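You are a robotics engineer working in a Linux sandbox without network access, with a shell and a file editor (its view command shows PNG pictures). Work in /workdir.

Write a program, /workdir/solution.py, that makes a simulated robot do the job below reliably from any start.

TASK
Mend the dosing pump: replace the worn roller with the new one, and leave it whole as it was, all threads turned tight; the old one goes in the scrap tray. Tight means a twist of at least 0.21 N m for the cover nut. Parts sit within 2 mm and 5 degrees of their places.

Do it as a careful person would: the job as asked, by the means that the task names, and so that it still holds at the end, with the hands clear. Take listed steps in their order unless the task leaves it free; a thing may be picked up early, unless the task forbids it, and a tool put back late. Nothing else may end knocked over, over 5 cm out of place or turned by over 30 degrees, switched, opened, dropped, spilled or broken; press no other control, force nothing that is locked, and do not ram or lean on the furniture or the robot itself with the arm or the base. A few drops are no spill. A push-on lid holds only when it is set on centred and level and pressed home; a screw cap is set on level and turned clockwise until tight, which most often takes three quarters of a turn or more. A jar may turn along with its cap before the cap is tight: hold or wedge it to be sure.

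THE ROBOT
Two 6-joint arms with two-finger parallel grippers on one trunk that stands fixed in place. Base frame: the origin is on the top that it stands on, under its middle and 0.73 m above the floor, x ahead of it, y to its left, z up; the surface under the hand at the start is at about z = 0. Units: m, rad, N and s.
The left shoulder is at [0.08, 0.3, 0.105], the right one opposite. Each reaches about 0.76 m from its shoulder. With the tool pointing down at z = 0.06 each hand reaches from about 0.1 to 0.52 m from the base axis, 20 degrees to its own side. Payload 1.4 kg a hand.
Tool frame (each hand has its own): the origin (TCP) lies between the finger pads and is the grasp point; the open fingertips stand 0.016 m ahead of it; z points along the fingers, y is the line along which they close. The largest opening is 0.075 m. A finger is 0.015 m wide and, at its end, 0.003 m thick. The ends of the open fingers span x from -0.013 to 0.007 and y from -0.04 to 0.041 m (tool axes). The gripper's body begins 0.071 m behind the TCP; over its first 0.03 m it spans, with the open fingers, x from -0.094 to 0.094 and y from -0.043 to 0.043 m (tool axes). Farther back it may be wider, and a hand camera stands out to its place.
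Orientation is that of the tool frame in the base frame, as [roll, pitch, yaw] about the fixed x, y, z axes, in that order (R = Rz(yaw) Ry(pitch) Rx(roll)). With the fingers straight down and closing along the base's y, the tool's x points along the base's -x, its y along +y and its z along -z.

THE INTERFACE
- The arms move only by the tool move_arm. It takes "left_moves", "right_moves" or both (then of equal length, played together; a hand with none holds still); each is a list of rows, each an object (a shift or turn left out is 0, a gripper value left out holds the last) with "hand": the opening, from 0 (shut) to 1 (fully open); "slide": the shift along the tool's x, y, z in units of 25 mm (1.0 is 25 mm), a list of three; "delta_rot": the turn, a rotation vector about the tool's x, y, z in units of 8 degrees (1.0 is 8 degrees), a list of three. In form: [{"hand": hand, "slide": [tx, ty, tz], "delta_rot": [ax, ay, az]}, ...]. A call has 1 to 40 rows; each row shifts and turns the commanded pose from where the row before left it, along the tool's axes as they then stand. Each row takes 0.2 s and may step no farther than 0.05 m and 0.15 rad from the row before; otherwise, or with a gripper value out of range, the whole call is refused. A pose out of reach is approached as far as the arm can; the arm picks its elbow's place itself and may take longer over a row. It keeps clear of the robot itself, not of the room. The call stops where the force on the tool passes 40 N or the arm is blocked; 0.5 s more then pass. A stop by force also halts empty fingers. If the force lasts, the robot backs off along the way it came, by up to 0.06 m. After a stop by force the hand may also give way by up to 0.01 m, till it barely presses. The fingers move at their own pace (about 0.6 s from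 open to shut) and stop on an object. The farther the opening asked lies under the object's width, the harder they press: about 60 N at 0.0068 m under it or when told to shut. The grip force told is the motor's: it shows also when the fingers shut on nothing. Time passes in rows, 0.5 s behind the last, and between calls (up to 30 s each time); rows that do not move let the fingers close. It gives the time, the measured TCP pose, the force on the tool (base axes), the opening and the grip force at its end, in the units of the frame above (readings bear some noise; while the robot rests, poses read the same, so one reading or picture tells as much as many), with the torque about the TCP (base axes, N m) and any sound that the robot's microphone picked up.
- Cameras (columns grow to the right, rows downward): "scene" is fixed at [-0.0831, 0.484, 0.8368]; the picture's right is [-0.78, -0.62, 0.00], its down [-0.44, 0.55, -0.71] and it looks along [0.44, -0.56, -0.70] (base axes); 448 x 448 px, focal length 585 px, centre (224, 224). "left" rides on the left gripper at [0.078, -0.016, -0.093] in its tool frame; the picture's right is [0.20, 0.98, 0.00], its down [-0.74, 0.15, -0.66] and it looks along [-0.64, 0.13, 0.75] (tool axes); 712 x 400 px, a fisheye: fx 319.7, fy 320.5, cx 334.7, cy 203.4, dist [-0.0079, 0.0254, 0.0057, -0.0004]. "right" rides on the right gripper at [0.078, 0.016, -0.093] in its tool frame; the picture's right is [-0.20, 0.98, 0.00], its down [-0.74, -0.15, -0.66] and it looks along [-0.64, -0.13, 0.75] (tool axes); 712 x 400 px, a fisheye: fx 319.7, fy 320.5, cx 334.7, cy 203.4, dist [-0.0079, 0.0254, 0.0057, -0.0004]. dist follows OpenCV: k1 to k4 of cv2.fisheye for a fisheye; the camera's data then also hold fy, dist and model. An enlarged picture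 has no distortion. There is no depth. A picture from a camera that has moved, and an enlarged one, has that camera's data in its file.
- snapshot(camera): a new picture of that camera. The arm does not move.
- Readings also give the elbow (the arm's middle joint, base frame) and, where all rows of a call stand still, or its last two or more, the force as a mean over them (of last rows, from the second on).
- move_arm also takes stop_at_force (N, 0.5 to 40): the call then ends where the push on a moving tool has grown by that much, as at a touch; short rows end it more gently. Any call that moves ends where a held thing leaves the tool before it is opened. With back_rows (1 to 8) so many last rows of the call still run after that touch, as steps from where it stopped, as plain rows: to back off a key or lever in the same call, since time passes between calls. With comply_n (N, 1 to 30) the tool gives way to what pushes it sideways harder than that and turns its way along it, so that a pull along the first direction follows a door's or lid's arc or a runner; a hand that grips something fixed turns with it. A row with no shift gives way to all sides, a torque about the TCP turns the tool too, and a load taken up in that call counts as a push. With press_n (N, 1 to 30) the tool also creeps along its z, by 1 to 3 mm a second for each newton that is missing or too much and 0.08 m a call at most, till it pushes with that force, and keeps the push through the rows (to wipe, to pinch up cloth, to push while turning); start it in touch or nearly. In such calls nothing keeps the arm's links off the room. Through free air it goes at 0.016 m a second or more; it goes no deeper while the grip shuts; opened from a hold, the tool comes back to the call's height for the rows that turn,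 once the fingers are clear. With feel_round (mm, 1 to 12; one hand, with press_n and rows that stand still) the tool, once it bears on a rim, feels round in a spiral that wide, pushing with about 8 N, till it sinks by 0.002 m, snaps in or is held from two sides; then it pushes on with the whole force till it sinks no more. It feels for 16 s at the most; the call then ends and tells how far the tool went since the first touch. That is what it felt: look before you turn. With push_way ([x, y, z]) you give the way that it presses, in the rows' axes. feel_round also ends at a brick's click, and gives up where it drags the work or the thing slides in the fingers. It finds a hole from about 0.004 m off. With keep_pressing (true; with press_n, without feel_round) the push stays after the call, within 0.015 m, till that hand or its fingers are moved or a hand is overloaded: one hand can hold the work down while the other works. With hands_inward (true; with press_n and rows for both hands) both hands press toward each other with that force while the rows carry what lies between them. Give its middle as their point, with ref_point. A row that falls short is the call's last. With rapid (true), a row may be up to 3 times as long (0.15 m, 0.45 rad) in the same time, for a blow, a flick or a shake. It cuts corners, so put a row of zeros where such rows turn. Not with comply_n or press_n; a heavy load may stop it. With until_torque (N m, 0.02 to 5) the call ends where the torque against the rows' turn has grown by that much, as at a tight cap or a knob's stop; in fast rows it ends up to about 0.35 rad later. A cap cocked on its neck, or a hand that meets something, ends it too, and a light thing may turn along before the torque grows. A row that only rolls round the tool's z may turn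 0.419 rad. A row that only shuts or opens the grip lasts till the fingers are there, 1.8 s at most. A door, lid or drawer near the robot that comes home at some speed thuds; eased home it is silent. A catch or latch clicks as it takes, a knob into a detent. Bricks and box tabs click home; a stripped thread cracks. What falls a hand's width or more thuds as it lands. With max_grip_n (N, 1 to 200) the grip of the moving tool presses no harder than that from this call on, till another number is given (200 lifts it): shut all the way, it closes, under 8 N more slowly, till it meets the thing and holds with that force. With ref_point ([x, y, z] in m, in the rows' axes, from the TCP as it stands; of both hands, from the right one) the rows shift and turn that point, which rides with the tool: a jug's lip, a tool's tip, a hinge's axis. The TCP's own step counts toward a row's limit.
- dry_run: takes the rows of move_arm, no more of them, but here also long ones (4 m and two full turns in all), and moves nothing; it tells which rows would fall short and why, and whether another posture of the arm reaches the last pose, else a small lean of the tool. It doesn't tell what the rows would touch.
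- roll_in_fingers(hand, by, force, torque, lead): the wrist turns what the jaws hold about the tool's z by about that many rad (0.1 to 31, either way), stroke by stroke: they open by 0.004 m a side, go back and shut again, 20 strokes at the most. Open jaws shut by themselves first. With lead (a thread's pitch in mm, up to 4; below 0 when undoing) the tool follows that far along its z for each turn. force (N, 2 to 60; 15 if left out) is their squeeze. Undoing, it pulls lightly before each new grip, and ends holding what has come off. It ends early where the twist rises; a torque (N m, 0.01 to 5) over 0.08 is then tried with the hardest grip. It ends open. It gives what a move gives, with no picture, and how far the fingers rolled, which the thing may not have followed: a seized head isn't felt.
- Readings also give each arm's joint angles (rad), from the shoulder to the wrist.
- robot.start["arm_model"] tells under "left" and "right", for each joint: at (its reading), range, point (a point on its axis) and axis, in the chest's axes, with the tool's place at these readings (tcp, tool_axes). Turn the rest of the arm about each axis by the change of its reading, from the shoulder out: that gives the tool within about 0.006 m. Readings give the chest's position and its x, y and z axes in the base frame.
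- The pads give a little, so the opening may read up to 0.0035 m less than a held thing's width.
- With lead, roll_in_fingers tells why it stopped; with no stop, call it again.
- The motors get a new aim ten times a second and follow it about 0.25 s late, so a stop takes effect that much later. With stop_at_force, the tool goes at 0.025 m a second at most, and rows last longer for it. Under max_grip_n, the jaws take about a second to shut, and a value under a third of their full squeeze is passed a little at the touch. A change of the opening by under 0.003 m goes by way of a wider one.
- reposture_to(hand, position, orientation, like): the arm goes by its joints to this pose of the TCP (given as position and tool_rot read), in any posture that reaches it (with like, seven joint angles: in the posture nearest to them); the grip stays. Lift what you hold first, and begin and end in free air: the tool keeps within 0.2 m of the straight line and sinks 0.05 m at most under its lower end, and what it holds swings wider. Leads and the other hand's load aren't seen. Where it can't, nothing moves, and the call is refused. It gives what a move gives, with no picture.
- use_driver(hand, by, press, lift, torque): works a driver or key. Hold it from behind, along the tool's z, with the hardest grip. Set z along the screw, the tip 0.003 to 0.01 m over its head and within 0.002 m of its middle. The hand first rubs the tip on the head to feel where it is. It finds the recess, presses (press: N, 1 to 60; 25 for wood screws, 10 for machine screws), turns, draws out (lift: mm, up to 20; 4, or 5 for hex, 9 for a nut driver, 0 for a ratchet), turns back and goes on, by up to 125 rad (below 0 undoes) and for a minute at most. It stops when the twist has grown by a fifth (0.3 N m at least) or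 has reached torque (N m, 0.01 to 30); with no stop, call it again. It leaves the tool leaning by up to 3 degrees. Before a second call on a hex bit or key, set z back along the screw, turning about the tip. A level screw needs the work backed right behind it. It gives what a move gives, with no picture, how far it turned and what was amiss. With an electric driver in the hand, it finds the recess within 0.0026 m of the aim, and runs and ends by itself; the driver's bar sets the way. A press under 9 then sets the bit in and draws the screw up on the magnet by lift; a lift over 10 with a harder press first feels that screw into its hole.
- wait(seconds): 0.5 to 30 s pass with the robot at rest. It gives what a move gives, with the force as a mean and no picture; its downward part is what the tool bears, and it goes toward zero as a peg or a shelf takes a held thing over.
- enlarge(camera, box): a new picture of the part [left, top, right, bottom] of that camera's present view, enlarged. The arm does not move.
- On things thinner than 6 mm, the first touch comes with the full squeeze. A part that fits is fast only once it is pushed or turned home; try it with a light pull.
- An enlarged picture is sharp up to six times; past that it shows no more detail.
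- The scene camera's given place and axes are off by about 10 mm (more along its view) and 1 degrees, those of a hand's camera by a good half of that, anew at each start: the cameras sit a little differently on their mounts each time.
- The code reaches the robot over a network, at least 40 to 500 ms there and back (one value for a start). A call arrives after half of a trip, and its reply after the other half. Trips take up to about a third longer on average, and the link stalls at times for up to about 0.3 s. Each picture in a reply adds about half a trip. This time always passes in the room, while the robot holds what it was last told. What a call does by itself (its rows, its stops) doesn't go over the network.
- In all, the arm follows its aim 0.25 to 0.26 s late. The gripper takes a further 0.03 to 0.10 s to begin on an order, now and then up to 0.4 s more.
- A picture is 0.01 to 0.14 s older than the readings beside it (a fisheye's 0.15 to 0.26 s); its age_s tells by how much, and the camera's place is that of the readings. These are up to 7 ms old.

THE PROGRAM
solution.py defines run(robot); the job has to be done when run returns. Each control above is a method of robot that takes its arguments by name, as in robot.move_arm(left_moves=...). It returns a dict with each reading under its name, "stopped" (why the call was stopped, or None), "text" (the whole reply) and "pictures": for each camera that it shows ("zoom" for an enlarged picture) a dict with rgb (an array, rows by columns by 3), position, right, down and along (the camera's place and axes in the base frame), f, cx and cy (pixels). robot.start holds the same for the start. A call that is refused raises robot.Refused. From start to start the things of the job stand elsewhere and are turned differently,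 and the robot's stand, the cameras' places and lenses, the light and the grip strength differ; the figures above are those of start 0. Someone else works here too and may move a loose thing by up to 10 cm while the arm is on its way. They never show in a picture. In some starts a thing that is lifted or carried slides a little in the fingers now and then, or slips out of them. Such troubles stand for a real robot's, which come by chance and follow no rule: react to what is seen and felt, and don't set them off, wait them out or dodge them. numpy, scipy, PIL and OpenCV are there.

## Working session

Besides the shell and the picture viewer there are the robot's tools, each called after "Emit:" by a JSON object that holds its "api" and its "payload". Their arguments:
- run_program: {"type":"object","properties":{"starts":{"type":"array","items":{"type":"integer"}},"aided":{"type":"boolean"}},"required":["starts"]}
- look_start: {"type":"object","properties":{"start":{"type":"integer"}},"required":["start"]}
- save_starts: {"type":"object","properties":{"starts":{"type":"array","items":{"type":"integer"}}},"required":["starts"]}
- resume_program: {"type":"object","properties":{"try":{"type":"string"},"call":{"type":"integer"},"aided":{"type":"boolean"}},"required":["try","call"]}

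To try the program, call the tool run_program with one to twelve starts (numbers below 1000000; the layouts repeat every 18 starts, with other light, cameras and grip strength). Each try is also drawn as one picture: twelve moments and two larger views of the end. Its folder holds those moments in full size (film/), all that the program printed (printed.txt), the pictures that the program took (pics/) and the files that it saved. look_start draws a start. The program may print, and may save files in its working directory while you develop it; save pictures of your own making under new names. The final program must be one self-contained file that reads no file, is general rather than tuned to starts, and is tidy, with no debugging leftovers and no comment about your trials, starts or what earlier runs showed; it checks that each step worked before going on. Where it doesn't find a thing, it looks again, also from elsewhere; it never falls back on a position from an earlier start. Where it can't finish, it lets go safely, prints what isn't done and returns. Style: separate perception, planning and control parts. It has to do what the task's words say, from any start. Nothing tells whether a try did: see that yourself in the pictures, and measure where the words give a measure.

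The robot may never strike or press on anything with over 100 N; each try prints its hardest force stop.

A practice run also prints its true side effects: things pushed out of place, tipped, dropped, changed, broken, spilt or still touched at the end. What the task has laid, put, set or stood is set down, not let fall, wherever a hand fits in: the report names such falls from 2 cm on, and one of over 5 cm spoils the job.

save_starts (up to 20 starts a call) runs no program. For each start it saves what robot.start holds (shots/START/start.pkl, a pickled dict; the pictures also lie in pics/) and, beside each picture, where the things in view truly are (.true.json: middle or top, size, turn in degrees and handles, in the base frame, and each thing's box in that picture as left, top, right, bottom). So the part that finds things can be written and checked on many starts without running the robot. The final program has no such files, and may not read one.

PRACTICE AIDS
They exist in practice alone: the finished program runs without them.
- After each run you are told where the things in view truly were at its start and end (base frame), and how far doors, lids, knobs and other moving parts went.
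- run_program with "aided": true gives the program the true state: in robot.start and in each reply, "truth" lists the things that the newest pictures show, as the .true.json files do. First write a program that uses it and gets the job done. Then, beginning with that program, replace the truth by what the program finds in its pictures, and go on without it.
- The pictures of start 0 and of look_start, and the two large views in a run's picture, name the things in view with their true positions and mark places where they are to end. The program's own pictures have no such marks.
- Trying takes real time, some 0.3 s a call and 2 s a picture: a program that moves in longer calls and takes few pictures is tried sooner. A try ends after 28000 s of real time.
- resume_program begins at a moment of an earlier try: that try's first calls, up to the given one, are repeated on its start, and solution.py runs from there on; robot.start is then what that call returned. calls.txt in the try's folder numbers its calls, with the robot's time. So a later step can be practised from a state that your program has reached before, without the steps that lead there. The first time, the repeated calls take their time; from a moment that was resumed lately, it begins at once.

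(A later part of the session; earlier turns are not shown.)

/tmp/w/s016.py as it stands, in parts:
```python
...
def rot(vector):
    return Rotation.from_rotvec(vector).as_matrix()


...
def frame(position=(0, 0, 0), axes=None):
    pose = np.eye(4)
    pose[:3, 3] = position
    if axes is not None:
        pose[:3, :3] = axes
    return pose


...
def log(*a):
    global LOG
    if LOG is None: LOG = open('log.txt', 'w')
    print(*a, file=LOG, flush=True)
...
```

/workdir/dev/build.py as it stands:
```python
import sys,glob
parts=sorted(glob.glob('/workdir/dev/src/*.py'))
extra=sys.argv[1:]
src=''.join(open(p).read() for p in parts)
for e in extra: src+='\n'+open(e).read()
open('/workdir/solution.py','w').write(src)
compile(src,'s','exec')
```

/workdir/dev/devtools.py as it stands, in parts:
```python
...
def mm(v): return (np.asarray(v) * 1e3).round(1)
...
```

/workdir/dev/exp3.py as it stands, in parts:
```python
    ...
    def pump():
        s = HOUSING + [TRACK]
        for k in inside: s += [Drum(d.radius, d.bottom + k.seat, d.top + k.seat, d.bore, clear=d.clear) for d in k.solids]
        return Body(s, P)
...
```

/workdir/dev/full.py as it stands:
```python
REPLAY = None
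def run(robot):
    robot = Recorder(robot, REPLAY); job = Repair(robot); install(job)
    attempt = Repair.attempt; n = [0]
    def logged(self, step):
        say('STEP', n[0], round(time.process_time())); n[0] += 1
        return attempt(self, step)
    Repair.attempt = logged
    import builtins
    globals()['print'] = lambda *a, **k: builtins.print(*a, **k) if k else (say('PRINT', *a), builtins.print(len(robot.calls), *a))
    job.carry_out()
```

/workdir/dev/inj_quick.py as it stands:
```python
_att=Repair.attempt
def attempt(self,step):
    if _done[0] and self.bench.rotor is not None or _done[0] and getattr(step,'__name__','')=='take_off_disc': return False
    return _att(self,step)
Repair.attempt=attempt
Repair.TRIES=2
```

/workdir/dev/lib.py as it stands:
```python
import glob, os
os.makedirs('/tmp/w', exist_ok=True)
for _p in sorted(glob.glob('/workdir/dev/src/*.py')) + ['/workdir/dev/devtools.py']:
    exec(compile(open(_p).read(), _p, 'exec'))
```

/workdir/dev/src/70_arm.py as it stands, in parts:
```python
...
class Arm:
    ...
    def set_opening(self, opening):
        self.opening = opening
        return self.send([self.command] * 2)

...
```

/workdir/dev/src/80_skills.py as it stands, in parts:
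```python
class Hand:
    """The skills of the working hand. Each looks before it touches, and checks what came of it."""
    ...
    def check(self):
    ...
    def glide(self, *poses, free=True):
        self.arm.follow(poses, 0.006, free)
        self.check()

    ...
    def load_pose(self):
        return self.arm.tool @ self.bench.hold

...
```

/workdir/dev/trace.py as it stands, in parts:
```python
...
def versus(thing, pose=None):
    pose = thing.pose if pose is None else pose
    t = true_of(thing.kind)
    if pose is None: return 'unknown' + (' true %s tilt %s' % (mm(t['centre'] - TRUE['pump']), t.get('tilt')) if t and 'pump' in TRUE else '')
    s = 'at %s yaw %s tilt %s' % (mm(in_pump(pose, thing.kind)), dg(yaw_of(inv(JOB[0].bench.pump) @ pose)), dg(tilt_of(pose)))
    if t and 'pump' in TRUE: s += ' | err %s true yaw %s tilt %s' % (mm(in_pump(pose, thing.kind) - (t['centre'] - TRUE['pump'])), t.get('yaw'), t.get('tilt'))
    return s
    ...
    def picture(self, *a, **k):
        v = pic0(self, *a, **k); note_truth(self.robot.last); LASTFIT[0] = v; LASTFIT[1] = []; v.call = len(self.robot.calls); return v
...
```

Emit:
{"api": "run_program", "payload": {"starts": [50,51,52,53,54,55,56,57,58,59,60,61], "aided": true}}

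```text
start 50: the program ran to its end; ended at 811 s after 490 calls; force stops 0; side effects: none; picture: runs/025_start50/film.png
truly, at the start (base frame, m): roller middle [0.227, -0.06, 0.012], turned -123.0 degrees; roller middle [0.345, -0.077, 0.061], turned -90.0 degrees; roller middle [0.345, -0.043, 0.061], turned -90.0 degrees; rotor disc middle [0.335, -0.06, 0.082], turned -90.0 degrees; pump cover middle [0.335, -0.06, 0.077], turned -90.0 degrees; cover nut middle [0.335, -0.06, 0.117], turned -90.0 degrees; worn roller middle [0.315, -0.06, 0.061], turned -90.0 degrees; scrap top [0.2, 0.102, 0.004], turned 166.0 degrees; waste cup middle [0.465, 0.27, 0.028], turned -90.0 degrees; assay plate middle [0.355, 0.265, 0.009], turned -90.0 degrees; dye vial middle [0.468, 0.34, 0.031], turned -90.0 degrees; plate cover middle [0.365, 0.352, 0.011], turned -90.0 degrees; swing arm middle [0.405, 0.45, 0.12], turned to 0.0 degrees (shut 0.0, open 90.0); plate gripper middle [0.235, 0.335, 0.062], turned 90.0 degrees; pump leaflet middle [0.561, -0.203, 0.133], turned -90.0 degrees; scrap tray middle [0.2, 0.102, 0.014], turned 166.0 degrees
truly, at the end (base frame, m): roller middle [0.315, -0.06, 0.061], turned 161.0 degrees; roller middle [0.345, -0.077, 0.061], turned -90.0 degrees; roller middle [0.345, -0.043, 0.061], turned -90.0 degrees; rotor disc middle [0.335, -0.06, 0.082], turned -90.0 degrees; pump cover middle [0.334, -0.06, 0.077], turned -90.0 degrees; cover nut middle [0.335, -0.06, 0.117], turned -148.0 degrees; worn roller middle [0.196, 0.082, 0.016], turned -14.0 degrees; scrap top [0.2, 0.102, 0.004], turned 166.0 degrees; waste cup middle [0.465, 0.27, 0.028], turned -90.0 degrees; assay plate middle [0.355,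 0.265, 0.009], turned -90.0 degrees; dye vial middle [0.468, 0.34, 0.031], turned -90.0 degrees; plate cover middle [0.365, 0.352, 0.011], turned -90.0 degrees; swing arm middle [0.405, 0.45, 0.12], turned to 0.0 degrees (shut 0.0, open 90.0); plate gripper middle [0.235, 0.335, 0.062], turned 90.0 degrees; scrap tray middle [0.2, 0.102, 0.014], turned 166.0 degrees; pump leaflet middle [0.561, -0.203, 0.133], turned -90.0 degrees
truly, parts that move: swing arm turns from 0 (shut) to 90 (open) degrees: 0 at the start, 0 to 0 on the way, 0 at the end
488 The cover nut is down and held a twist of 0.47 N m.
490 The pump is mended.

start 51: the program ran to its end; ended at 846 s after 496 calls; force stops 0; side effects: none; picture: runs/025_start51/film.png
truly, at the start (base frame, m): roller middle [0.194, -0.103, 0.012], turned -25.0 degrees; roller middle [0.345, -0.077, 0.061], turned -90.0 degrees; rotor disc middle [0.335, -0.06, 0.082], turned -90.0 degrees; pump cover middle [0.335, -0.06, 0.077], turned -90.0 degrees; cover nut middle [0.335, -0.06, 0.117], turned -90.0 degrees; worn roller middle [0.315, -0.06, 0.061], turned -90.0 degrees; scrap top [0.356, 0.143, 0.004], turned 24.0 degrees; assay plate middle [0.355, 0.265, 0.009], turned -90.0 degrees; waste cup middle [0.465, 0.27, 0.028], turned -90.0 degrees; dye vial middle [0.468, 0.34, 0.031], turned -90.0 degrees; plate cover middle [0.365, 0.352, 0.011], turned -90.0 degrees; swing arm middle [0.405, 0.45, 0.12], turned to 0.0 degrees (shut 0.0, open 90.0); plate gripper middle [0.235, 0.335, 0.062], turned 90.0 degrees; scrap tray middle [0.356, 0.143, 0.014], turned 24.0 degrees; pump leaflet middle [0.565, -0.007, 0.133], turned -94.0 degrees; deck leaflet middle [0.594, 0.582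, 0.133], turned -90.0 degrees
truly, at the end (base frame, m): roller middle [0.315, -0.06, 0.061], turned -84.0 degrees; roller middle [0.345, -0.077, 0.061], turned -90.0 degrees; roller middle [0.345, -0.043, 0.061], turned -90.0 degrees; rotor disc middle [0.335, -0.06, 0.082], turned -90.0 degrees; pump cover middle [0.335, -0.06, 0.077], turned -90.0 degrees; cover nut middle [0.335, -0.06, 0.117], turned 159.0 degrees; scrap top [0.356, 0.143, 0.004], turned 24.0 degrees; assay plate middle [0.355, 0.265, 0.009], turned -90.0 degrees; waste cup middle [0.465, 0.27, 0.028], turned -90.0 degrees; dye vial middle [0.468, 0.34, 0.031], turned -90.0 degrees; plate cover middle [0.365, 0.352, 0.011], turned -90.0 degrees; swing arm middle [0.405, 0.45, 0.12], turned to 0.0 degrees (shut 0.0, open 90.0); plate gripper middle [0.235, 0.335, 0.062], turned 90.0 degrees; scrap tray middle [0.356, 0.143, 0.014], turned 24.0 degrees; pump leaflet middle [0.565, -0.007, 0.133], turned -94.0 degrees; deck leaflet middle [0.594, 0.582, 0.133], turned -90.0 degrees
truly, parts that move: swing arm turns from 0 (shut) to 90 (open) degrees: 0 at the start, 0 to 0 on the way, 0 at the end
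494 The cover nut is down and held a twist of 0.53 N m.
496 The pump is mended.

start 52: the program ran to its end; ended at 895 s after 506 calls; force stops 0; side effects: none; picture: runs/025_start52/film.png
truly, at the start (base frame, m): roller middle [0.215, 0.082, 0.012], turned -96.0 degrees; roller middle [0.345, -0.077, 0.061], turned -90.0 degrees; rotor disc middle [0.335, -0.06, 0.082], turned -90.0 degrees; pump cover middle [0.335, -0.06, 0.077], turned -90.0 degrees; cover nut middle [0.335, -0.06, 0.117], turned -90.0 degrees; worn roller middle [0.315, -0.06, 0.061], turned -90.0 degrees; scrap top [0.326, 0.104, 0.004], turned -55.0 degrees; assay plate middle [0.355, 0.265, 0.009], turned -90.0 degrees; waste cup middle [0.465, 0.27, 0.028], turned -90.0 degrees; dye vial middle [0.468, 0.34, 0.031], turned -90.0 degrees; plate cover middle [0.365, 0.352, 0.011], turned -90.0 degrees; swing arm middle [0.405, 0.45, 0.12], turned to 0.0 degrees (shut 0.0, open 90.0); plate gripper middle [0.235, 0.335, 0.062], turned 90.0 degrees; scrap tray middle [0.326, 0.104, 0.014], turned -55.0 degrees; pump leaflet middle [0.579, -0.04, 0.133], turned -82.0 degrees; deck leaflet middle [0.594, 0.582, 0.133], turned -90.0 degrees
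truly, at the end (base frame, m): roller middle [0.315, -0.06, 0.061], turned -159.0 degrees; roller middle [0.345, -0.077, 0.061], turned -90.0 degrees; roller middle [0.345, -0.043, 0.061], turned -90.0 degrees; rotor disc middle [0.335, -0.06, 0.082], turned -90.0 degrees; pump cover middle [0.335, -0.06, 0.077], turned -90.0 degrees; cover nut middle [0.335, -0.06, 0.117], turned -133.0 degrees; worn roller middle [0.307, 0.092, 0.016], turned -41.0 degrees; scrap top [0.326, 0.104, 0.004], turned -55.0 degrees; assay plate middle [0.355, 0.265, 0.009], turned -90.0 degrees; waste cup middle [0.465, 0.27, 0.028], turned -90.0 degrees; dye vial middle [0.468, 0.34, 0.031], turned -90.0 degrees; plate cover middle [0.365, 0.352, 0.011], turned -90.0 degrees; swing arm middle [0.405, 0.45, 0.12], turned to 0.0 degrees (shut 0.0, open 90.0); plate gripper middle [0.235, 0.335, 0.062], turned 90.0 degrees; scrap tray middle [0.326, 0.104, 0.014], turned -55.0 degrees; deck leaflet middle [0.594, 0.582, 0.133], turned -90.0 degrees
truly, parts that move: swing arm turns from 0 (shut) to 90 (open) degrees: 0 at the start, 0 to 0 on the way, 0 at the end
504 The cover nut is down and held a twist of 0.56 N m.
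506 The pump is mended.

start 53: the program ran to its end; ended at 910 s after 529 calls; force stops 0; side effects: none; picture: runs/025_start53/film.png
truly, at the start (base frame, m): roller middle [0.425, -0.001, 0.012], turned -103.0 degrees; roller middle [0.345, -0.077, 0.061], turned -90.0 degrees; roller middle [0.345, -0.043, 0.061], turned -90.0 degrees; rotor disc middle [0.335, -0.06, 0.082], turned -90.0 degrees; pump cover middle [0.335, -0.06, 0.077], turned -90.0 degrees; cover nut middle [0.335, -0.06, 0.117], turned -90.0 degrees; worn roller middle [0.315, -0.06, 0.061], turned -90.0 degrees; scrap top [0.316, 0.108, 0.004], turned -98.0 degrees; assay plate middle [0.355, 0.265, 0.009], turned -90.0 degrees; waste cup middle [0.465, 0.27, 0.028], turned -90.0 degrees; dye vial middle [0.468, 0.34, 0.031], turned -90.0 degrees; plate cover middle [0.365, 0.352, 0.011], turned -90.0 degrees; swing arm middle [0.405, 0.45, 0.12], turned to 0.0 degrees (shut 0.0, open 90.0); plate gripper middle [0.235, 0.335, 0.062], turned 90.0 degrees; scrap tray middle [0.316, 0.108, 0.014], turned -98.0 degrees; pump leaflet middle [0.568, -0.009, 0.133], turned -86.0 degrees
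truly, at the end (base frame, m): roller middle [0.315, -0.06, 0.061], turned -102.0 degrees; roller middle [0.345, -0.077, 0.061], turned -90.0 degrees; roller middle [0.345, -0.043, 0.061], turned -90.0 degrees; rotor disc middle [0.335, -0.06, 0.082], turned -90.0 degrees; pump cover middle [0.335, -0.06, 0.077], turned -90.0 degrees; cover nut middle [0.335, -0.06, 0.117], turned -151.0 degrees; worn roller middle [0.318, 0.111, 0.016], turned -38.0 degrees; scrap top [0.316, 0.108, 0.004], turned -98.0 degrees; assay plate middle [0.355, 0.265, 0.009], turned -90.0 degrees; waste cup middle [0.465, 0.27, 0.028], turned -90.0 degrees; dye vial middle [0.468, 0.34, 0.031], turned -90.0 degrees; plate cover middle [0.365, 0.352, 0.011], turned -90.0 degrees; swing arm middle [0.405, 0.45, 0.12], turned to 0.0 degrees (shut 0.0, open 90.0); plate gripper middle [0.235, 0.335, 0.062], turned 90.0 degrees; scrap tray middle [0.316, 0.108, 0.014], turned -98.0 degrees; deck leaflet middle [0.594, 0.582, 0.133], turned -90.0 degrees
truly, parts that move: swing arm turns from 0 (shut) to 90 (open) degrees: 0 at the start, 0 to 0 on the way, 0 at the end
527 The cover nut is down and held a twist of 0.46 N m.
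529 The pump is mended.

start 54: the program ran to its end; ended at 845 s after 508 calls; force stops 0; side effects: none; picture: runs/025_start54/film.png
truly, at the start (base frame, m): roller middle [0.248, 0.052, 0.012], turned 102.0 degrees; roller middle [0.345, -0.077, 0.061], turned -90.0 degrees; roller middle [0.345, -0.043, 0.061], turned -90.0 degrees; rotor disc middle [0.335, -0.06, 0.082], turned -90.0 degrees; pump cover middle [0.335, -0.06, 0.077], turned -90.0 degrees; cover nut middle [0.335, -0.06, 0.117], turned -90.0 degrees; worn roller middle [0.315, -0.06, 0.061], turned -90.0 degrees; scrap top [0.362, 0.103, 0.004], turned -97.0 degrees; waste cup middle [0.465, 0.27, 0.028], turned -90.0 degrees; assay plate middle [0.355, 0.265, 0.009], turned -90.0 degrees; dye vial middle [0.468, 0.34, 0.031], turned -90.0 degrees; plate cover middle [0.365, 0.352, 0.011], turned -90.0 degrees; swing arm middle [0.405, 0.45, 0.12], turned to 0.0 degrees (shut 0.0, open 90.0); plate gripper middle [0.235, 0.335, 0.062], turned 90.0 degrees; pump leaflet middle [0.568, -0.167, 0.133], turned -85.0 degrees; scrap tray middle [0.362, 0.103, 0.014], turned -97.0 degrees
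truly, at the end (base frame, m): roller middle [0.315, -0.06, 0.061], turned 44.0 degrees; roller middle [0.345, -0.077, 0.061], turned -90.0 degrees; roller middle [0.345, -0.043, 0.061], turned -90.0 degrees; rotor disc middle [0.335, -0.06, 0.082], turned -90.0 degrees; pump cover middle [0.335, -0.059, 0.077], turned -90.0 degrees; cover nut middle [0.335, -0.06, 0.117], turned -149.0 degrees; worn roller middle [0.337, 0.092, 0.016], turned -38.0 degrees; scrap top [0.362, 0.103, 0.004], turned -97.0 degrees; waste cup middle [0.465, 0.27, 0.028], turned -90.0 degrees; assay plate middle [0.355, 0.265, 0.009], turned -90.0 degrees; dye vial middle [0.468, 0.34, 0.031], turned -90.0 degrees; plate cover middle [0.365, 0.352, 0.011], turned -90.0 degrees; swing arm middle [0.405, 0.45, 0.12], turned to 0.0 degrees (shut 0.0, open 90.0); plate gripper middle [0.235, 0.335, 0.062], turned 90.0 degrees; scrap tray middle [0.362, 0.103, 0.014], turned -97.0 degrees; pump leaflet middle [0.568, -0.167, 0.133], turned -85.0 degrees
truly, parts that move: swing arm turns from 0 (shut) to 90 (open) degrees: 0 at the start, 0 to 0 on the way, 0 at the end
506 The cover nut is down and held a twist of 0.46 N m.
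508 The pump is mended.

start 55: the program ran to its end; ended at 968 s after 550 calls; force stops 0; side effects: none; picture: runs/025_start55/film.png
truly, at the start (base frame, m): roller middle [0.421, -0.074, 0.012], turned -43.0 degrees; roller middle [0.345, -0.077, 0.061], turned -90.0 degrees; roller middle [0.345, -0.043, 0.061], turned -90.0 degrees; rotor disc middle [0.335, -0.06, 0.082], turned -90.0 degrees; pump cover middle [0.335, -0.06, 0.077], turned -90.0 degrees; cover nut middle [0.335, -0.06, 0.117], turned -90.0 degrees; worn roller middle [0.315, -0.06, 0.061], turned -90.0 degrees; scrap top [0.378, 0.1, 0.004], turned -88.0 degrees; waste cup middle [0.465, 0.27, 0.028], turned -90.0 degrees; assay plate middle [0.355, 0.265, 0.009], turned -90.0 degrees; dye vial middle [0.468, 0.34, 0.031], turned -90.0 degrees; plate cover middle [0.365, 0.352, 0.011], turned -90.0 degrees; swing arm middle [0.405, 0.45, 0.12], turned to 0.0 degrees (shut 0.0, open 90.0); plate gripper middle [0.235, 0.335, 0.062], turned 90.0 degrees; scrap tray middle [0.378, 0.1, 0.014], turned -88.0 degrees; pump leaflet middle [0.556, 0.017, 0.133], turned -89.0 degrees
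truly, at the end (base frame, m): roller middle [0.315, -0.06, 0.061], turned -40.0 degrees; roller middle [0.345, -0.077, 0.061], turned -90.0 degrees; roller middle [0.345, -0.043, 0.061], turned -90.0 degrees; rotor disc middle [0.335, -0.06, 0.082], turned -90.0 degrees; pump cover middle [0.334, -0.06, 0.077], turned -90.0 degrees; cover nut middle [0.335, -0.06, 0.117], turned -76.0 degrees; worn roller middle [0.355, 0.104, 0.016], turned -45.0 degrees; scrap top [0.378, 0.1, 0.004], turned -88.0 degrees; waste cup middle [0.465, 0.27, 0.028], turned -90.0 degrees; assay plate middle [0.355, 0.265, 0.009], turned -90.0 degrees; dye vial middle [0.468, 0.34, 0.031], turned -90.0 degrees; plate cover middle [0.365, 0.352, 0.011], turned -90.0 degrees; swing arm middle [0.405, 0.45, 0.12], turned to 0.0 degrees (shut 0.0, open 90.0); plate gripper middle [0.235, 0.335, 0.062], turned 90.0 degrees; scrap tray middle [0.378, 0.1, 0.014], turned -88.0 degrees; pump leaflet middle [0.556, 0.017, 0.133], turned -89.0 degrees
truly, parts that move: swing arm turns from 0 (shut) to 90 (open) degrees: 0 at the start, 0 to 0 on the way, 0 at the end
548 The cover nut is down and held a twist of 0.48 N m.
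550 The pump is mended.

start 56: the program ran to its end; ended at 790 s after 448 calls; force stops 0; side effects: none; picture: runs/025_start56/film.png
truly, at the start (base frame, m): roller middle [0.333, -0.248, 0.012], turned 76.0 degrees; roller middle [0.295, -0.127, 0.061], turned -90.0 degrees; roller middle [0.295, -0.093, 0.061], turned -90.0 degrees; rotor disc middle [0.285, -0.11, 0.082], turned -90.0 degrees; pump cover middle [0.285, -0.11, 0.077], turned -90.0 degrees; cover nut middle [0.285, -0.11, 0.117], turned -90.0 degrees; worn roller middle [0.265, -0.11, 0.061], turned -90.0 degrees; scrap top [0.286, 0.081, 0.004], turned -124.0 degrees; dye vial middle [0.418, 0.29, 0.031], turned -90.0 degrees; swing arm middle [0.355, 0.4, 0.12], turned to 0.0 degrees (shut 0.0, open 90.0); waste cup middle [0.415, 0.22, 0.028], turned -90.0 degrees; plate cover middle [0.315, 0.302, 0.011], turned -90.0 degrees; assay plate middle [0.305, 0.215, 0.009], turned -90.0 degrees; plate gripper middle [0.185, 0.285, 0.062], turned 90.0 degrees; pump leaflet middle [0.509, -0.088, 0.133], turned -86.0 degrees; scrap tray middle [0.286, 0.081, 0.014], turned -124.0 degrees
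truly, at the end (base frame, m): roller middle [0.265, -0.11, 0.061], turned 65.0 degrees; roller middle [0.295, -0.127, 0.061], turned -90.0 degrees; roller middle [0.295, -0.093, 0.061], turned -90.0 degrees; rotor disc middle [0.285, -0.111, 0.082], turned -90.0 degrees; pump cover middle [0.286, -0.11, 0.077], turned -90.0 degrees; cover nut middle [0.285, -0.11, 0.117], turned 153.0 degrees; worn roller middle [0.28, 0.071, 0.016], turned -33.0 degrees; scrap top [0.286, 0.081, 0.004], turned -124.0 degrees; dye vial middle [0.418, 0.29, 0.031], turned -90.0 degrees; swing arm middle [0.355, 0.4, 0.12], turned to 0.0 degrees (shut 0.0, open 90.0); waste cup middle [0.415, 0.22, 0.028], turned -90.0 degrees; plate cover middle [0.315, 0.302, 0.011], turned -90.0 degrees; assay plate middle [0.305, 0.215, 0.009], turned -90.0 degrees; plate gripper middle [0.185, 0.285, 0.062], turned 90.0 degrees; scrap tray middle [0.286, 0.081, 0.014], turned -124.0 degrees; deck leaflet middle [0.544, 0.532, 0.133], turned -90.0 degrees
truly, parts that move: swing arm turns from 0 (shut) to 90 (open) degrees: 0 at the start, 0 to 0 on the way, 0 at the end
446 The cover nut is down and held a twist of 0.46 N m.
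448 The pump is mended.

start 57: the program ran to its end; ended at 790 s after 445 calls; force stops 0; side effects: none; picture: runs/025_start57/film.png
truly, at the start (base frame, m): roller middle [0.38, 0.0, 0.012], turned -35.0 degrees; roller middle [0.345, -0.127, 0.061], turned -90.0 degrees; roller middle [0.345, -0.093, 0.061], turned -90.0 degrees; rotor disc middle [0.335, -0.11, 0.082], turned -90.0 degrees; pump cover middle [0.335, -0.11, 0.077], turned -90.0 degrees; cover nut middle [0.335, -0.11, 0.117], turned -90.0 degrees; worn roller middle [0.315, -0.11, 0.061], turned -90.0 degrees; scrap top [0.138, 0.035, 0.004], turned -71.0 degrees; assay plate middle [0.355, 0.215, 0.009], turned -90.0 degrees; waste cup middle [0.465, 0.22, 0.028], turned -90.0 degrees; plate cover middle [0.365, 0.302, 0.011], turned -90.0 degrees; dye vial middle [0.468, 0.29, 0.031], turned -90.0 degrees; plate gripper middle [0.235, 0.285, 0.062], turned 90.0 degrees; swing arm middle [0.405, 0.4, 0.12], turned to 0.0 degrees (shut 0.0, open 90.0); pump leaflet middle [0.576, -0.09, 0.133], turned -96.0 degrees; scrap tray middle [0.138, 0.035, 0.014], turned -71.0 degrees
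truly, at the end (base frame, m): roller middle [0.315, -0.11, 0.061], turned -67.0 degrees; roller middle [0.345, -0.127, 0.061], turned -90.0 degrees; roller middle [0.345, -0.093, 0.061], turned -90.0 degrees; rotor disc middle [0.335, -0.11, 0.082], turned -90.0 degrees; pump cover middle [0.335, -0.11, 0.077], turned -89.0 degrees; cover nut middle [0.335, -0.11, 0.117], turned 142.0 degrees; worn roller middle [0.146, 0.029, 0.016], turned -11.0 degrees; scrap top [0.138, 0.035, 0.004], turned -71.0 degrees; assay plate middle [0.355, 0.215, 0.009], turned -90.0 degrees; waste cup middle [0.465, 0.22, 0.028], turned -90.0 degrees; plate cover middle [0.365, 0.302, 0.011], turned -90.0 degrees; dye vial middle [0.468, 0.29, 0.031], turned -90.0 degrees; plate gripper middle [0.235, 0.285, 0.062], turned 90.0 degrees; swing arm middle [0.405, 0.4, 0.12], turned to 0.0 degrees (shut 0.0, open 90.0); scrap tray middle [0.138, 0.035, 0.014], turned -71.0 degrees; pump leaflet middle [0.576, -0.09, 0.133], turned -96.0 degrees
truly, parts that move: swing arm turns from 0 (shut) to 90 (open) degrees: 0 at the start, 0 to 0 on the way, 0 at the end
443 The cover nut is down and held a twist of 0.48 N m.
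445 The pump is mended.

start 58: the program ran to its end; ended at 785 s after 449 calls; force stops 0; side effects: none; picture: runs/025_start58/film.png
truly, at the start (base frame, m): roller middle [0.252, 0.011, 0.012], turned 112.0 degrees; roller middle [0.295, -0.127, 0.061], turned -90.0 degrees; roller middle [0.295, -0.093, 0.061], turned -90.0 degrees; rotor disc middle [0.285, -0.11, 0.082], turned -90.0 degrees; pump cover middle [0.285, -0.11, 0.077], turned -90.0 degrees; cover nut middle [0.285, -0.11, 0.117], turned -90.0 degrees; worn roller middle [0.265, -0.11, 0.061], turned -90.0 degrees; scrap top [0.156, 0.094, 0.004], turned 108.0 degrees; dye vial middle [0.418, 0.29, 0.031], turned -90.0 degrees; swing arm middle [0.355, 0.4, 0.12], turned to 0.0 degrees (shut 0.0, open 90.0); waste cup middle [0.415, 0.22, 0.028], turned -90.0 degrees; plate cover middle [0.315, 0.302, 0.011], turned -90.0 degrees; assay plate middle [0.305, 0.215, 0.009], turned -90.0 degrees; plate gripper middle [0.185, 0.285, 0.062], turned 90.0 degrees; pump leaflet middle [0.508, -0.073, 0.133], turned -79.0 degrees; deck leaflet middle [0.544, 0.532, 0.133], turned -90.0 degrees
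truly, at the end (base frame, m): roller middle [0.265, -0.11, 0.061], turned 52.0 degrees; roller middle [0.295, -0.127, 0.061], turned -90.0 degrees; rotor disc middle [0.285, -0.109, 0.082], turned -90.0 degrees; pump cover middle [0.285, -0.109, 0.077], turned -90.0 degrees; cover nut middle [0.285, -0.11, 0.117], turned 151.0 degrees; worn roller middle [0.138, 0.089, 0.016], turned -30.0 degrees; scrap top [0.156, 0.094, 0.004], turned 108.0 degrees; dye vial middle [0.418, 0.29, 0.031], turned -90.0 degrees; swing arm middle [0.355, 0.4, 0.12], turned to 0.0 degrees (shut 0.0, open 90.0); waste cup middle [0.415, 0.22, 0.028], turned -90.0 degrees; plate cover middle [0.315, 0.302, 0.011], turned -90.0 degrees; assay plate middle [0.305, 0.215, 0.009], turned -90.0 degrees; plate gripper middle [0.185, 0.285, 0.062], turned 90.0 degrees; deck leaflet middle [0.544, 0.532, 0.133], turned -90.0 degrees; pump leaflet middle [0.508, -0.073, 0.133], turned -79.0 degrees; scrap tray middle [0.156, 0.094, 0.014], turned 108.0 degrees
truly, parts that move: swing arm turns from 0 (shut) to 90 (open) degrees: 0 at the start, 0 to 0 on the way, 0 at the end
447 The cover nut is down and held a twist of 0.55 N m.
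449 The pump is mended.

start 59: the program ran to its end; ended at 936 s after 499 calls; force stops 0; side effects: none; picture: runs/025_start59/film.png
truly, at the start (base frame, m): roller middle [0.251, 0.046, 0.012], turned 88.0 degrees; roller middle [0.345, -0.077, 0.061], turned -90.0 degrees; roller middle [0.345, -0.043, 0.061], turned -90.0 degrees; rotor disc middle [0.335, -0.06, 0.082], turned -90.0 degrees; pump cover middle [0.335, -0.06, 0.077], turned -90.0 degrees; cover nut middle [0.335, -0.06, 0.117], turned -90.0 degrees; worn roller middle [0.315, -0.06, 0.061], turned -90.0 degrees; scrap top [0.311, 0.159, 0.004], turned -80.0 degrees; assay plate middle [0.355, 0.265, 0.009], turned -90.0 degrees; waste cup middle [0.465, 0.27, 0.028], turned -90.0 degrees; dye vial middle [0.468, 0.34, 0.031], turned -90.0 degrees; plate cover middle [0.365, 0.352, 0.011], turned -90.0 degrees; swing arm middle [0.405, 0.45, 0.12], turned to 0.0 degrees (shut 0.0, open 90.0); plate gripper middle [0.235, 0.335, 0.062], turned 90.0 degrees; scrap tray middle [0.311, 0.159, 0.014], turned -80.0 degrees; pump leaflet middle [0.511, -0.113, 0.133], turned -93.0 degrees
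truly, at the end (base frame, m): roller middle [0.315, -0.06, 0.061], turned 85.0 degrees; roller middle [0.345, -0.077, 0.061], turned -90.0 degrees; roller middle [0.345, -0.043, 0.061], turned -90.0 degrees; rotor disc middle [0.335, -0.06, 0.082], turned -90.0 degrees; pump cover middle [0.336, -0.06, 0.077], turned -90.0 degrees; cover nut middle [0.335, -0.06, 0.117], turned -172.0 degrees; scrap top [0.311, 0.159, 0.004], turned -80.0 degrees; assay plate middle [0.355, 0.265, 0.009], turned -90.0 degrees; waste cup middle [0.465, 0.27, 0.028], turned -90.0 degrees; dye vial middle [0.468, 0.34, 0.031], turned -90.0 degrees; plate cover middle [0.365, 0.352, 0.011], turned -90.0 degrees; swing arm middle [0.405, 0.45, 0.12], turned to 0.0 degrees (shut 0.0, open 90.0); plate gripper middle [0.235, 0.335, 0.062], turned 90.0 degrees; scrap tray middle [0.311, 0.159, 0.014], turned -80.0 degrees; pump leaflet middle [0.511, -0.113, 0.133], turned -93.0 degrees; deck leaflet middle [0.594, 0.582, 0.133], turned -90.0 degrees
truly, parts that move: swing arm turns from 0 (shut) to 90 (open) degrees: 0 at the start, 0 to 0 on the way, 0 at the end
198 Setback: the new roller is not where it was.
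497 The cover nut is down and held a twist of 0.52 N m.
499 The pump is mended.

start 60: the program ran to its end; ended at 844 s after 454 calls; force stops 0; side effects: none; picture: runs/025_start60/film.png
truly, at the start (base frame, m): roller middle [0.381, -0.038, 0.012], turned 102.0 degrees; roller middle [0.345, -0.177, 0.061], turned -90.0 degrees; roller middle [0.345, -0.143, 0.061], turned -90.0 degrees; rotor disc middle [0.335, -0.16, 0.082], turned -90.0 degrees; pump cover middle [0.335, -0.16, 0.077], turned -90.0 degrees; cover nut middle [0.335, -0.16, 0.117], turned -90.0 degrees; worn roller middle [0.315, -0.16, 0.061], turned -90.0 degrees; scrap top [0.19, 0.069, 0.004], turned -152.0 degrees; plate cover middle [0.365, 0.252, 0.011], turned -90.0 degrees; dye vial middle [0.468, 0.24, 0.031], turned -90.0 degrees; swing arm middle [0.405, 0.35, 0.12], turned to 0.0 degrees (shut 0.0, open 90.0); assay plate middle [0.355, 0.165, 0.009], turned -90.0 degrees; waste cup middle [0.465, 0.17, 0.028], turned -90.0 degrees; plate gripper middle [0.235, 0.235, 0.062], turned 90.0 degrees; pump leaflet middle [0.584, -0.232, 0.133], turned -78.0 degrees; scrap tray middle [0.19, 0.069, 0.014], turned -152.0 degrees
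truly, at the end (base frame, m): roller middle [0.315, -0.16, 0.061], turned 69.0 degrees; roller middle [0.345, -0.177, 0.061], turned -90.0 degrees; roller middle [0.345, -0.143, 0.061], turned -90.0 degrees; rotor disc middle [0.335, -0.161, 0.082], turned -90.0 degrees; pump cover middle [0.334, -0.16, 0.077], turned -85.0 degrees; cover nut middle [0.335, -0.16, 0.117], turned 134.0 degrees; worn roller middle [0.203, 0.052, 0.016], turned 0.0 degrees; scrap top [0.19, 0.07, 0.004], turned -152.0 degrees; plate cover middle [0.365, 0.252, 0.011], turned -90.0 degrees; dye vial middle [0.468, 0.24, 0.031], turned -90.0 degrees; swing arm middle [0.405, 0.35, 0.12], turned to 0.0 degrees (shut 0.0, open 90.0); assay plate middle [0.355, 0.165, 0.009], turned -90.0 degrees; waste cup middle [0.465, 0.17, 0.028], turned -90.0 degrees; plate gripper middle [0.235, 0.235, 0.062], turned 90.0 degrees; scrap tray middle [0.19, 0.07, 0.014], turned -152.0 degrees; pump leaflet middle [0.584, -0.232, 0.133], turned -78.0 degrees
truly, parts that move: swing arm turns from 0 (shut) to 90 (open) degrees: 0 at the start, 0 to 0 on the way, 0 at the end
452 The cover nut is down and held a twist of 0.54 N m.
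454 The pump is mended.

start 61: the program ran to its end; ended at 767 s after 443 calls; force stops 0; side effects: none; picture: runs/025_start61/film.png
truly, at the start (base frame, m): roller middle [0.233, -0.009, 0.012], turned -62.0 degrees; roller middle [0.295, -0.127, 0.061], turned -90.0 degrees; rotor disc middle [0.285, -0.11, 0.082], turned -90.0 degrees; pump cover middle [0.285, -0.11, 0.077], turned -90.0 degrees; cover nut middle [0.285, -0.11, 0.117], turned -90.0 degrees; worn roller middle [0.265, -0.11, 0.061], turned -90.0 degrees; scrap top [0.254, 0.106, 0.004], turned 76.0 degrees; dye vial middle [0.418, 0.29, 0.031], turned -90.0 degrees; swing arm middle [0.355, 0.4, 0.12], turned to 0.0 degrees (shut 0.0, open 90.0); waste cup middle [0.415, 0.22, 0.028], turned -90.0 degrees; plate cover middle [0.315, 0.302, 0.011], turned -90.0 degrees; pump leaflet middle [0.52, -0.202, 0.133], turned -100.0 degrees; assay plate middle [0.305, 0.215, 0.009], turned -90.0 degrees; plate gripper middle [0.185, 0.285, 0.062], turned 90.0 degrees; scrap tray middle [0.254, 0.106, 0.014], turned 76.0 degrees; deck leaflet middle [0.544, 0.532, 0.133], turned -90.0 degrees
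truly, at the end (base frame, m): roller middle [0.265, -0.11, 0.061], turned -123.0 degrees; roller middle [0.295, -0.127, 0.061], turned -90.0 degrees; rotor disc middle [0.285, -0.11, 0.082], turned -90.0 degrees; pump cover middle [0.285, -0.11, 0.077], turned -90.0 degrees; cover nut middle [0.285, -0.11, 0.117], turned 151.0 degrees; worn roller middle [0.252, 0.096, 0.016], turned -16.0 degrees; scrap top [0.254, 0.106, 0.004], turned 76.0 degrees; dye vial middle [0.418, 0.29, 0.031], turned -90.0 degrees; swing arm middle [0.355, 0.4, 0.12], turned to 0.0 degrees (shut 0.0, open 90.0); waste cup middle [0.415, 0.22, 0.028], turned -90.0 degrees; plate cover middle [0.315, 0.302, 0.011], turned -90.0 degrees; assay plate middle [0.305, 0.215, 0.009], turned -90.0 degrees; plate gripper middle [0.185, 0.285, 0.062], turned 90.0 degrees; pump leaflet middle [0.52, -0.202, 0.133], turned -100.0 degrees; scrap tray middle [0.254, 0.106, 0.014], turned 76.0 degrees; deck leaflet middle [0.544, 0.532, 0.133], turned -90.0 degrees
truly, parts that move: swing arm turns from 0 (shut) to 90 (open) degrees: 0 at the start, 0 to 0 on the way, 0 at the end
441 The cover nut is down and held a twist of 0.55 N m.
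443 The pump is mended.
```

View /workdir/runs/025_start59/film.png

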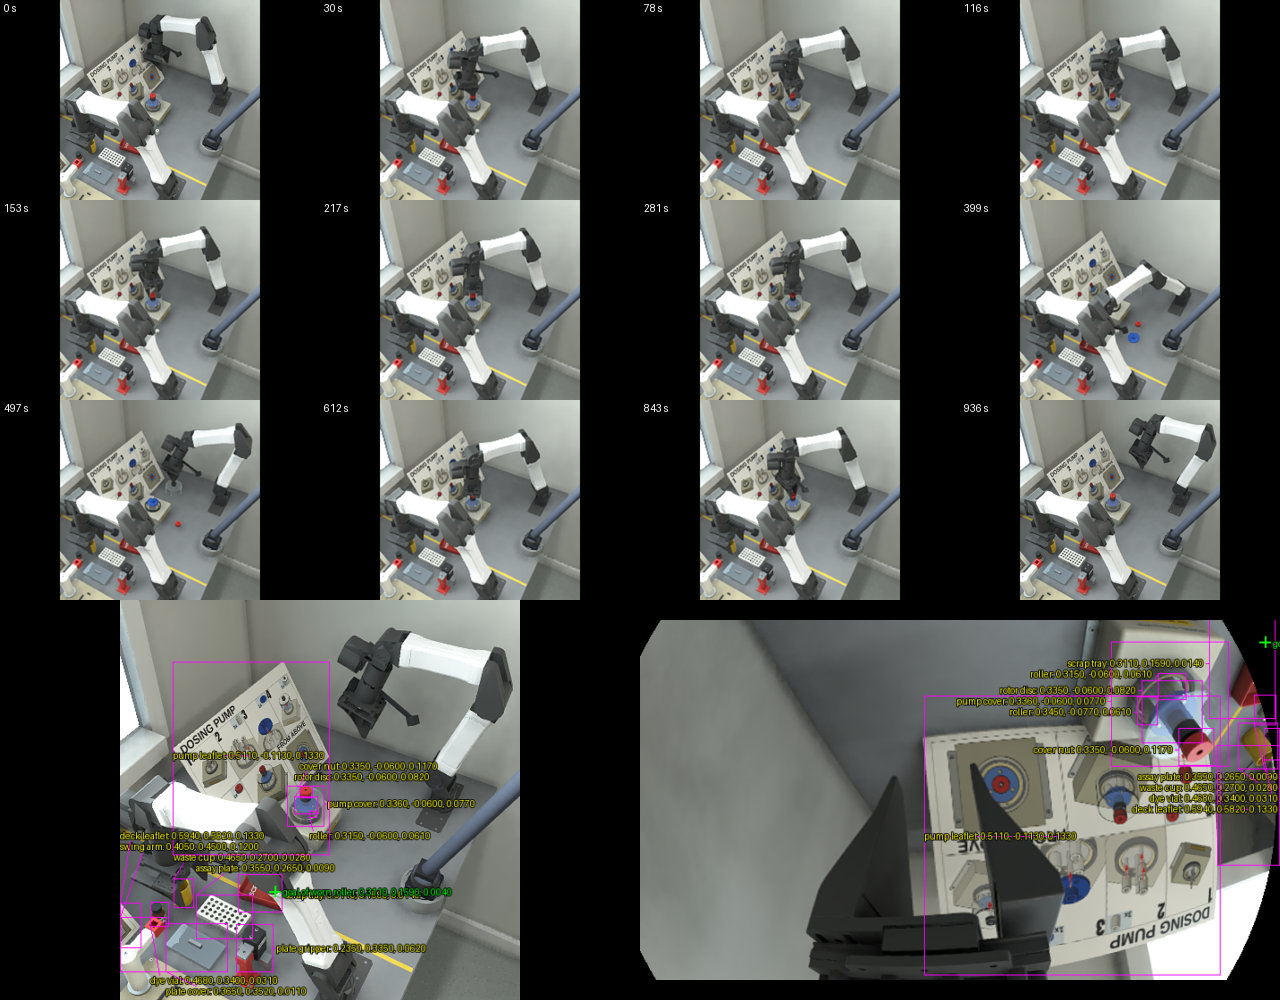

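```bash
cd /workdir/runs; for s in 51 59; do grep -n "worn\|STEP" 025_start$s/log.txt | cut -c1-220 | tail -22; done; cd ../dev; python3 t19.py 025 2>&1 | tail -15
```

```text
1:   0 STEP 0 0
7:   5 STEP 1 5
18:  13 STEP 2 9
104: 101 STEP 3 12
125: 118 STEP 4 14
148: 138 STEP 5 17
151: 140 > reach_for worn roller
152: 140  > search worn roller
153: 143  see_pump worn roller True score 0.87 n 511 moved [-0.3 -0.2 -0.6] [-0.1  0.1 -0. ]
154: 143  see_seated worn roller 0.0 score 0.90 n 74 moved [ 0.   0.1 -0.2] [ 0. -0. -0.]
155: 143  see_again worn roller True tone False  at [-20.  -0.  61.] yaw 60.1 tilt 0.0 | err [ 0. -0.  0.] true yaw -90.0 tilt 0
157: 145  see_pump worn roller True score 0.84 n 320 moved [-0.7 -1.1 -0.2] [-0.1  0.1 -0.1]
158: 145  see_seated worn roller 0.0 score 0.93 n 74 moved [ 0.1  0.  -0.1] [ 0.1  0.  -0. ]
159: 145  see_again worn roller True tone False  at [-20.  -0.  61.] yaw 60.1 tilt 0.0 | err [ 0. -0.  0.] true yaw -90.0 tilt 0
161: 148 shut worn roller F [-0.9, -1.8, 0.5] T [-0.01  0.04  0.04] gap 14.7 pitch 20.0
172: 162  see_again worn roller True tone 0.35 score 0.91 n 96 moved [3.3 5.5 5.3] [ 0.5 -0.2  0. ] at [ 25.1 214.1  21.3] yaw 113.7 tilt 0.0 | err [2.1 6.1 5.3] true yaw -36.0 tilt 0
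175: 164 STEP 6 24
200: 191 STEP 7 27
233: 224 STEP 8 31
262: 254 STEP 9 35
483: 494 STEP 10 42
1:   0 STEP 0 0
7:   5 STEP 1 8
14:  13 STEP 2 10
118: 128 STEP 3 13
139: 147 STEP 4 15
162: 169 STEP 5 18
165: 171 > reach_for worn roller
166: 171  > search worn roller
167: 174  see_pump worn roller True score 0.84 n 516 moved [-0.4  0.1 -0.6] [-0.1  0.1  0.1]
168: 174  see_seated worn roller 0.0 score 0.90 n 74 moved [ 0.2 -0.  -0.3] [-0.1  0.   0. ]
169: 174  see_again worn roller True tone False  at [-20.  -0.  61.] yaw 60.1 tilt 0.0 | err [ 0. -0. -0.] true yaw -90.0 tilt 0
171: 176  see_pump worn roller True score 0.85 n 290 moved [-0.1  0.9 -0.2] [-0.1  0.1  0.1]
172: 176  see_seated worn roller 0.0 score 0.89 n 70 moved [ 0.2  0.  -0.1] [-0.1  0.1 -0. ]
173: 176  see_again worn roller True tone False  at [-20.  -0.  61.] yaw 60.1 tilt 0.0 | err [ 0. -0. -0.] true yaw -90.0 tilt 0
175: 179 shut worn roller F [-0.4, -0.6, 0.4] T [ 0.05  0.03 -0.01] gap 14.8 pitch 20.0
186: 193  see_again worn roller True tone 0.39 score 0.99 n 105 moved [ 0.3 -0.2  2. ] [ 0.2  0.1 -0. ] at [-41.7 216.7  18. ] yaw 101.8 tilt 0.0 | err [0.3 1.7 2. ] true yaw -48.0 tilt 0
189: 195 STEP 6 25
224: 223 STEP 7 32
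257: 251 STEP 8 35
286: 286 STEP 9 39
499: 497 STEP 10 46
Traceback (most recent call last):
  File "/workdir/dev/t19.py", line 5, in <module>
    C=load_calls(f'/workdir/runs/{run}/calls.pkl')
  File "/workdir/dev/devtools.py", line 8, in load_calls
    with open(path, 'rb') as f:
         ~~~~^^^^^^^^^^^^
FileNotFoundError: [Errno 2] No such file or directory: '/workdir/runs/025/calls.pkl'
```

```bash
cd /workdir/dev; cat > t23.py <<'E'
import glob,pickle,re,sys,numpy as np
def calls(p):
    with open(p,'rb') as f:
        while True:
            try: yield pickle.load(f)
            except EOFError: return
for d in sorted(glob.glob('/workdir/runs/02[0125]_start*')+glob.glob('/workdir/runs/01[6789]_start*')):
    try: steps=[(int(l.split()[0]),l.split()[2]) for l in open(d+'/log.txt') if 'STEP' in l]
    except Exception: continue
    last={}; 
    try: C=list(calls(d+'/calls.pkl'))
    except Exception: continue
    for n,(name,kw,r) in enumerate(C):
        tcp=np.array(r.get('right_position',[9,9,9]))
        for t in r.get('truth',[]):
            nm=t['name']
            if nm not in('roller','scrap tray','pump cover','rotor disc','cover nut','worn roller') or 'centre' not in t: continue
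            c=np.array(t['centre'])
            low={'roller':.0125,'scrap tray':.02,'pump cover':.033,'rotor disc':.0095,'cover nut':.0085,'worn roller':.017}[nm]
            if c[2]>low:
                if nm!='roller': last.pop(nm,None)
                continue
            if nm in last and np.linalg.norm(last[nm][1]-c)>.008:
                st=lambda k:[s for m,s in steps if m<=k][-1]
                print(d[14:],nm,'moved %.0f mm'%(1e3*np.linalg.norm(last[nm][1]-c)),'between calls',last[nm][0],n,'steps',st(last[nm][0]),st(n))
            last[nm]=(n,c)
E
python3 t23.py; grep -l "slipped" ../runs/*/printed.txt
```

```text
019_start12 rotor disc moved 47 mm between calls 200 201 steps 7 7
020_start18 pump cover moved 66 mm between calls 174 175 steps 5 5
020_start22 pump cover moved 55 mm between calls 223 224 steps 8 8
021_start40 roller moved 59 mm between calls 168 169 steps 6 6
022_start36 pump cover moved 55 mm between calls 241 242 steps 8 8
022_start36 pump cover moved 19 mm between calls 242 243 steps 8 8
022_start44 rotor disc moved 78 mm between calls 245 246 steps 7 7
025_start59 roller moved 63 mm between calls 196 197 steps 6 6
../runs/019_start12/printed.txt
../runs/019_start2/printed.txt
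../runs/020_start26/printed.txt
../runs/021_start35/printed.txt
../runs/022_start43/printed.txt
../runs/024_start33/printed.txt
../runs/024_start42/printed.txt
../runs/024_start43/printed.txt
../runs/024_start46/printed.txt
../runs/024_start47/printed.txt
../runs/024_start48/printed.txt
```

```bash
cd /workdir/dev; cat lib.py replay.py; cat t22.py | head -50; ./L 024_start43 100 400 200 | head -70
```

```text
import glob, os
os.makedirs('/tmp/w', exist_ok=True)
for _p in sorted(glob.glob('/workdir/dev/src/*.py')) + ['/workdir/dev/devtools.py']:
    exec(compile(open(_p).read(), _p, 'exec'))
exec(open('/workdir/dev/lib.py').read()); os.chdir('/tmp/w')
import json, time
sys.path.insert(0,'/workdir/dev'); from mont import mont
def layout(s):
    T = {}
    for f in glob.glob(f'/workdir/shots/{s % 18}/pics/*.true.json'):
        j = json.load(open(f))
        for t in (j if isinstance(j, list) else j.get('things', j)):
            if t['name'] == 'roller' and t['centre'][2] > .03: continue
            T[t['name']] = t
    if 'scrap' in T: T['scrap tray'] = {'centre': T['scrap']['top'], 'yaw': T['scrap']['yaw']}
    return T
def views(run):
    """yields (call number, hand, view) for each picture of a run, with the arm's state fed from the record"""
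    C = load_calls(f'/workdir/runs/{run}/calls.pkl')
    class R: start = decoded(C[0][2])
    a = Arm(R, 'right'); h = Hand(a, Bench())
    for n, (name, kw, r) in enumerate(C):
        if name == 'move_arm': a.read(r)
        if name == 'enlarge':
            R.enlarge = staticmethod(lambda **k: decoded(r)); yield n, h, kw
__name__='x'
import sys,pickle
exec(open('/workdir/dev/t21.py').read())
for r,b,bv in ((.014,.004,.0005),(.01405,.004,.0005),(.014,.004,.0004),(.014,.0038,.0005)):
    print(r,b,bv,ev('cover nut',[Drum(r,b,.016,bore=.00325,bevel=bv),Drum(0.006, 0, b, drawn=False)],.016))
for r,k in ((.0442,.0138),(.0442,.0139),(.0443,.0139),(.0444,.0138)):
    print(r,k,ev('cover',[Drum(r, 0, 0.051, clear=True), Drum(k, 0.052, 0.064, bore=0.0046)],.064))
 102  see_seated cover 0.0 score 0.82 n 184 moved [-0.4 -0.   0. ] [ 0.2  0.  -0. ]
 102  see_again cover True tone False  at [ 0.  0. 77.] yaw 0.0 tilt 0.0 | err [0. 0. 0.] true yaw -90.0 tilt 0
 102  settle miss [-1.7 -0.4  0.1] [-0.2  0.  -0.1] head 43.6
 104  see_seated cover 0.0 score 0.80 n 172 moved [-0.4 -0.  -0.1] [ 0.2  0.  -0. ]
 104  see_again cover True tone False  at [ 0.  0. 77.] yaw 0.0 tilt 0.0 | err [ 0.  0. -0.] true yaw -90.0 tilt 0
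 105  settle miss [ 0.1 -0.4  0.4] [-0.   0.1 -0.1] head 43.6
 106 shut cover F [-1.2, 0.4, 2.1] T [-0.11 -0.11 -0.03] gap 26.9 pitch 19.8
 108  see_load True score 0.78 n 172 moved [-0.2 -0.5 -0.5] [-0.3  0.5 -0. ] at [  1.5   0.9 156.8] yaw 0.1 tilt 0.7 | err [-0.5 -0.1 -0.2] true yaw -90.0 tilt 0
 110  DROP at [ 296. -123.  137.]
 113  PRINT drop [ 296.1 -123.4  138.6] at [ 11.9 -21.5 170.6] yaw -5.2 tilt 0.8 | err [ 4.9  5.5 77.6] true yaw -93.0 tilt 26
 115  ! the cover slipped out of the fingers
 115 PRINT Setback: the cover slipped out of the fingers.
 118  find_on_post cover False score 0.34 n 78 moved [ 0.1 -0.3 -8.2] [ 0.1 -0.1 -0. ] unknown true [  7. -27.  93.] tilt 26
 118  find cover score 0.23 n 54 moved [1.4 0.7 0.1] [-0.1 -0.2  0. ] unknown true [  7. -27.  93.] tilt 26
 121  find_on_post cover False score 0.38 n 68 moved [-1.1 -1.3 -8.4] [ 0.3 -0.3  0. ] unknown true [  7. -27.  93.] tilt 26
 121  find cover score 0.25 n 38 moved [-2.2  9.8 -0.3] [-0.4  0.9  0. ] unknown true [  7. -27.  93.] tilt 26
 124  find_on_post cover False score 0.34 n 58 moved [-1.1 -0.1  1.5] [-0.  -0.1  0. ] unknown true [  7. -27.  93.] tilt 26
 124  find cover score 0.25 n 44 moved [-3.9 -1.9 -0.2] [-0.4 -0.   0. ] unknown true [  7. -27.  93.] tilt 26
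 127  find_on_post cover False score 0.26 n 59 moved [ 0.1 -0.6 -9.1] [ 0.1 -0.1 -0. ] unknown true [  7. -27.  93.] tilt 26
 127  find cover score 0.36 n 91 moved [2.  4.5 0.5] [-0.3  0.1 -0. ] unknown true [  7. -27.  93.] tilt 26
 130  find_on_post cover False score 0.31 n 40 moved [0.3 0.3 1.3] [-0.  0. -0.] unknown true [  7. -27.  93.] tilt 26
 130  find cover score 0.20 n 50 moved [2.2 0.9 0.1] [ 0.1 -0.1  0. ] unknown true [  7. -27.  93.] tilt 26
 133  find_on_post cover False score 0.25 n 54 moved [ 0.3 -0.1 -9. ] [ 0.1  0.1 -0. ] unknown true [  7. -27.  93.] tilt 26
 133  find cover score 0.18 n 46 moved [-0.8 10.  -0. ] [-0.3 -0.4  0. ] unknown true [  7. -27.  93.] tilt 26
 136  find_on_post cover False score 0.33 n 77 moved [ 0.1 -0.7  0.6] [ 0.2  0.1 -0. ] unknown true [  7. -27.  93.] tilt 26
 136  find cover score 0.34 n 78 moved [ 9.8 -1.  -0.1] [ 0.3  0.5 -0. ] unknown true [  7. -27.  93.] tilt 26
 139  find_on_post cover False score 0.29 n 67 moved [ 0.   0.1 -5.8] [ 0.  0. -0.] unknown true [  7. -27.  93.] tilt 26
 139  find cover score 0.31 n 78 moved [1.1 3.9 0.3] [-0.3  0.1 -0. ] unknown true [  7. -27.  93.] tilt 26
 139  ! the cover was not found
 139 PRINT Setback: the cover was not found.
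 139 STEP 4 26
 141 PRINT Not done: take off the cover; take off the rotor disc; put the worn roller in the scrap tray; put on the new roller; put back the rotor disc; put back the cover; put back and tighten the co
```

```bash
cd /workdir/dev; cat > inj_drop2.py <<'E'
_rng=np.random.default_rng()
_lift=Hand.lift; _done=[0]
def lift(self):
    b=self.bench; first=b.load is b.cover and b.load.seated and not _done[0]
    _lift(self)
    if first:
        _done[0]+=1
        d=rot(Z*_rng.uniform(0,6.3))@X*_rng.uniform(*OFFSETS)
        self.glide(frame(d+(b.pump[:3,3]-self.load_pose[:3,3])*[1,1,0])@self.arm.tool)
        self.arm.set_opening(.04); self.arm.set_opening(0.0)
        self.arm.picture(); print('drop',mm(d),versus(b.cover,self.load_pose))
        self.check()
Hand.lift=lift
OFFSETS=(.002,.014)
E
python3 build.py devtools.py trace.py inj_drop2.py inj_quick.py full.py
```

```text
(no output)
```

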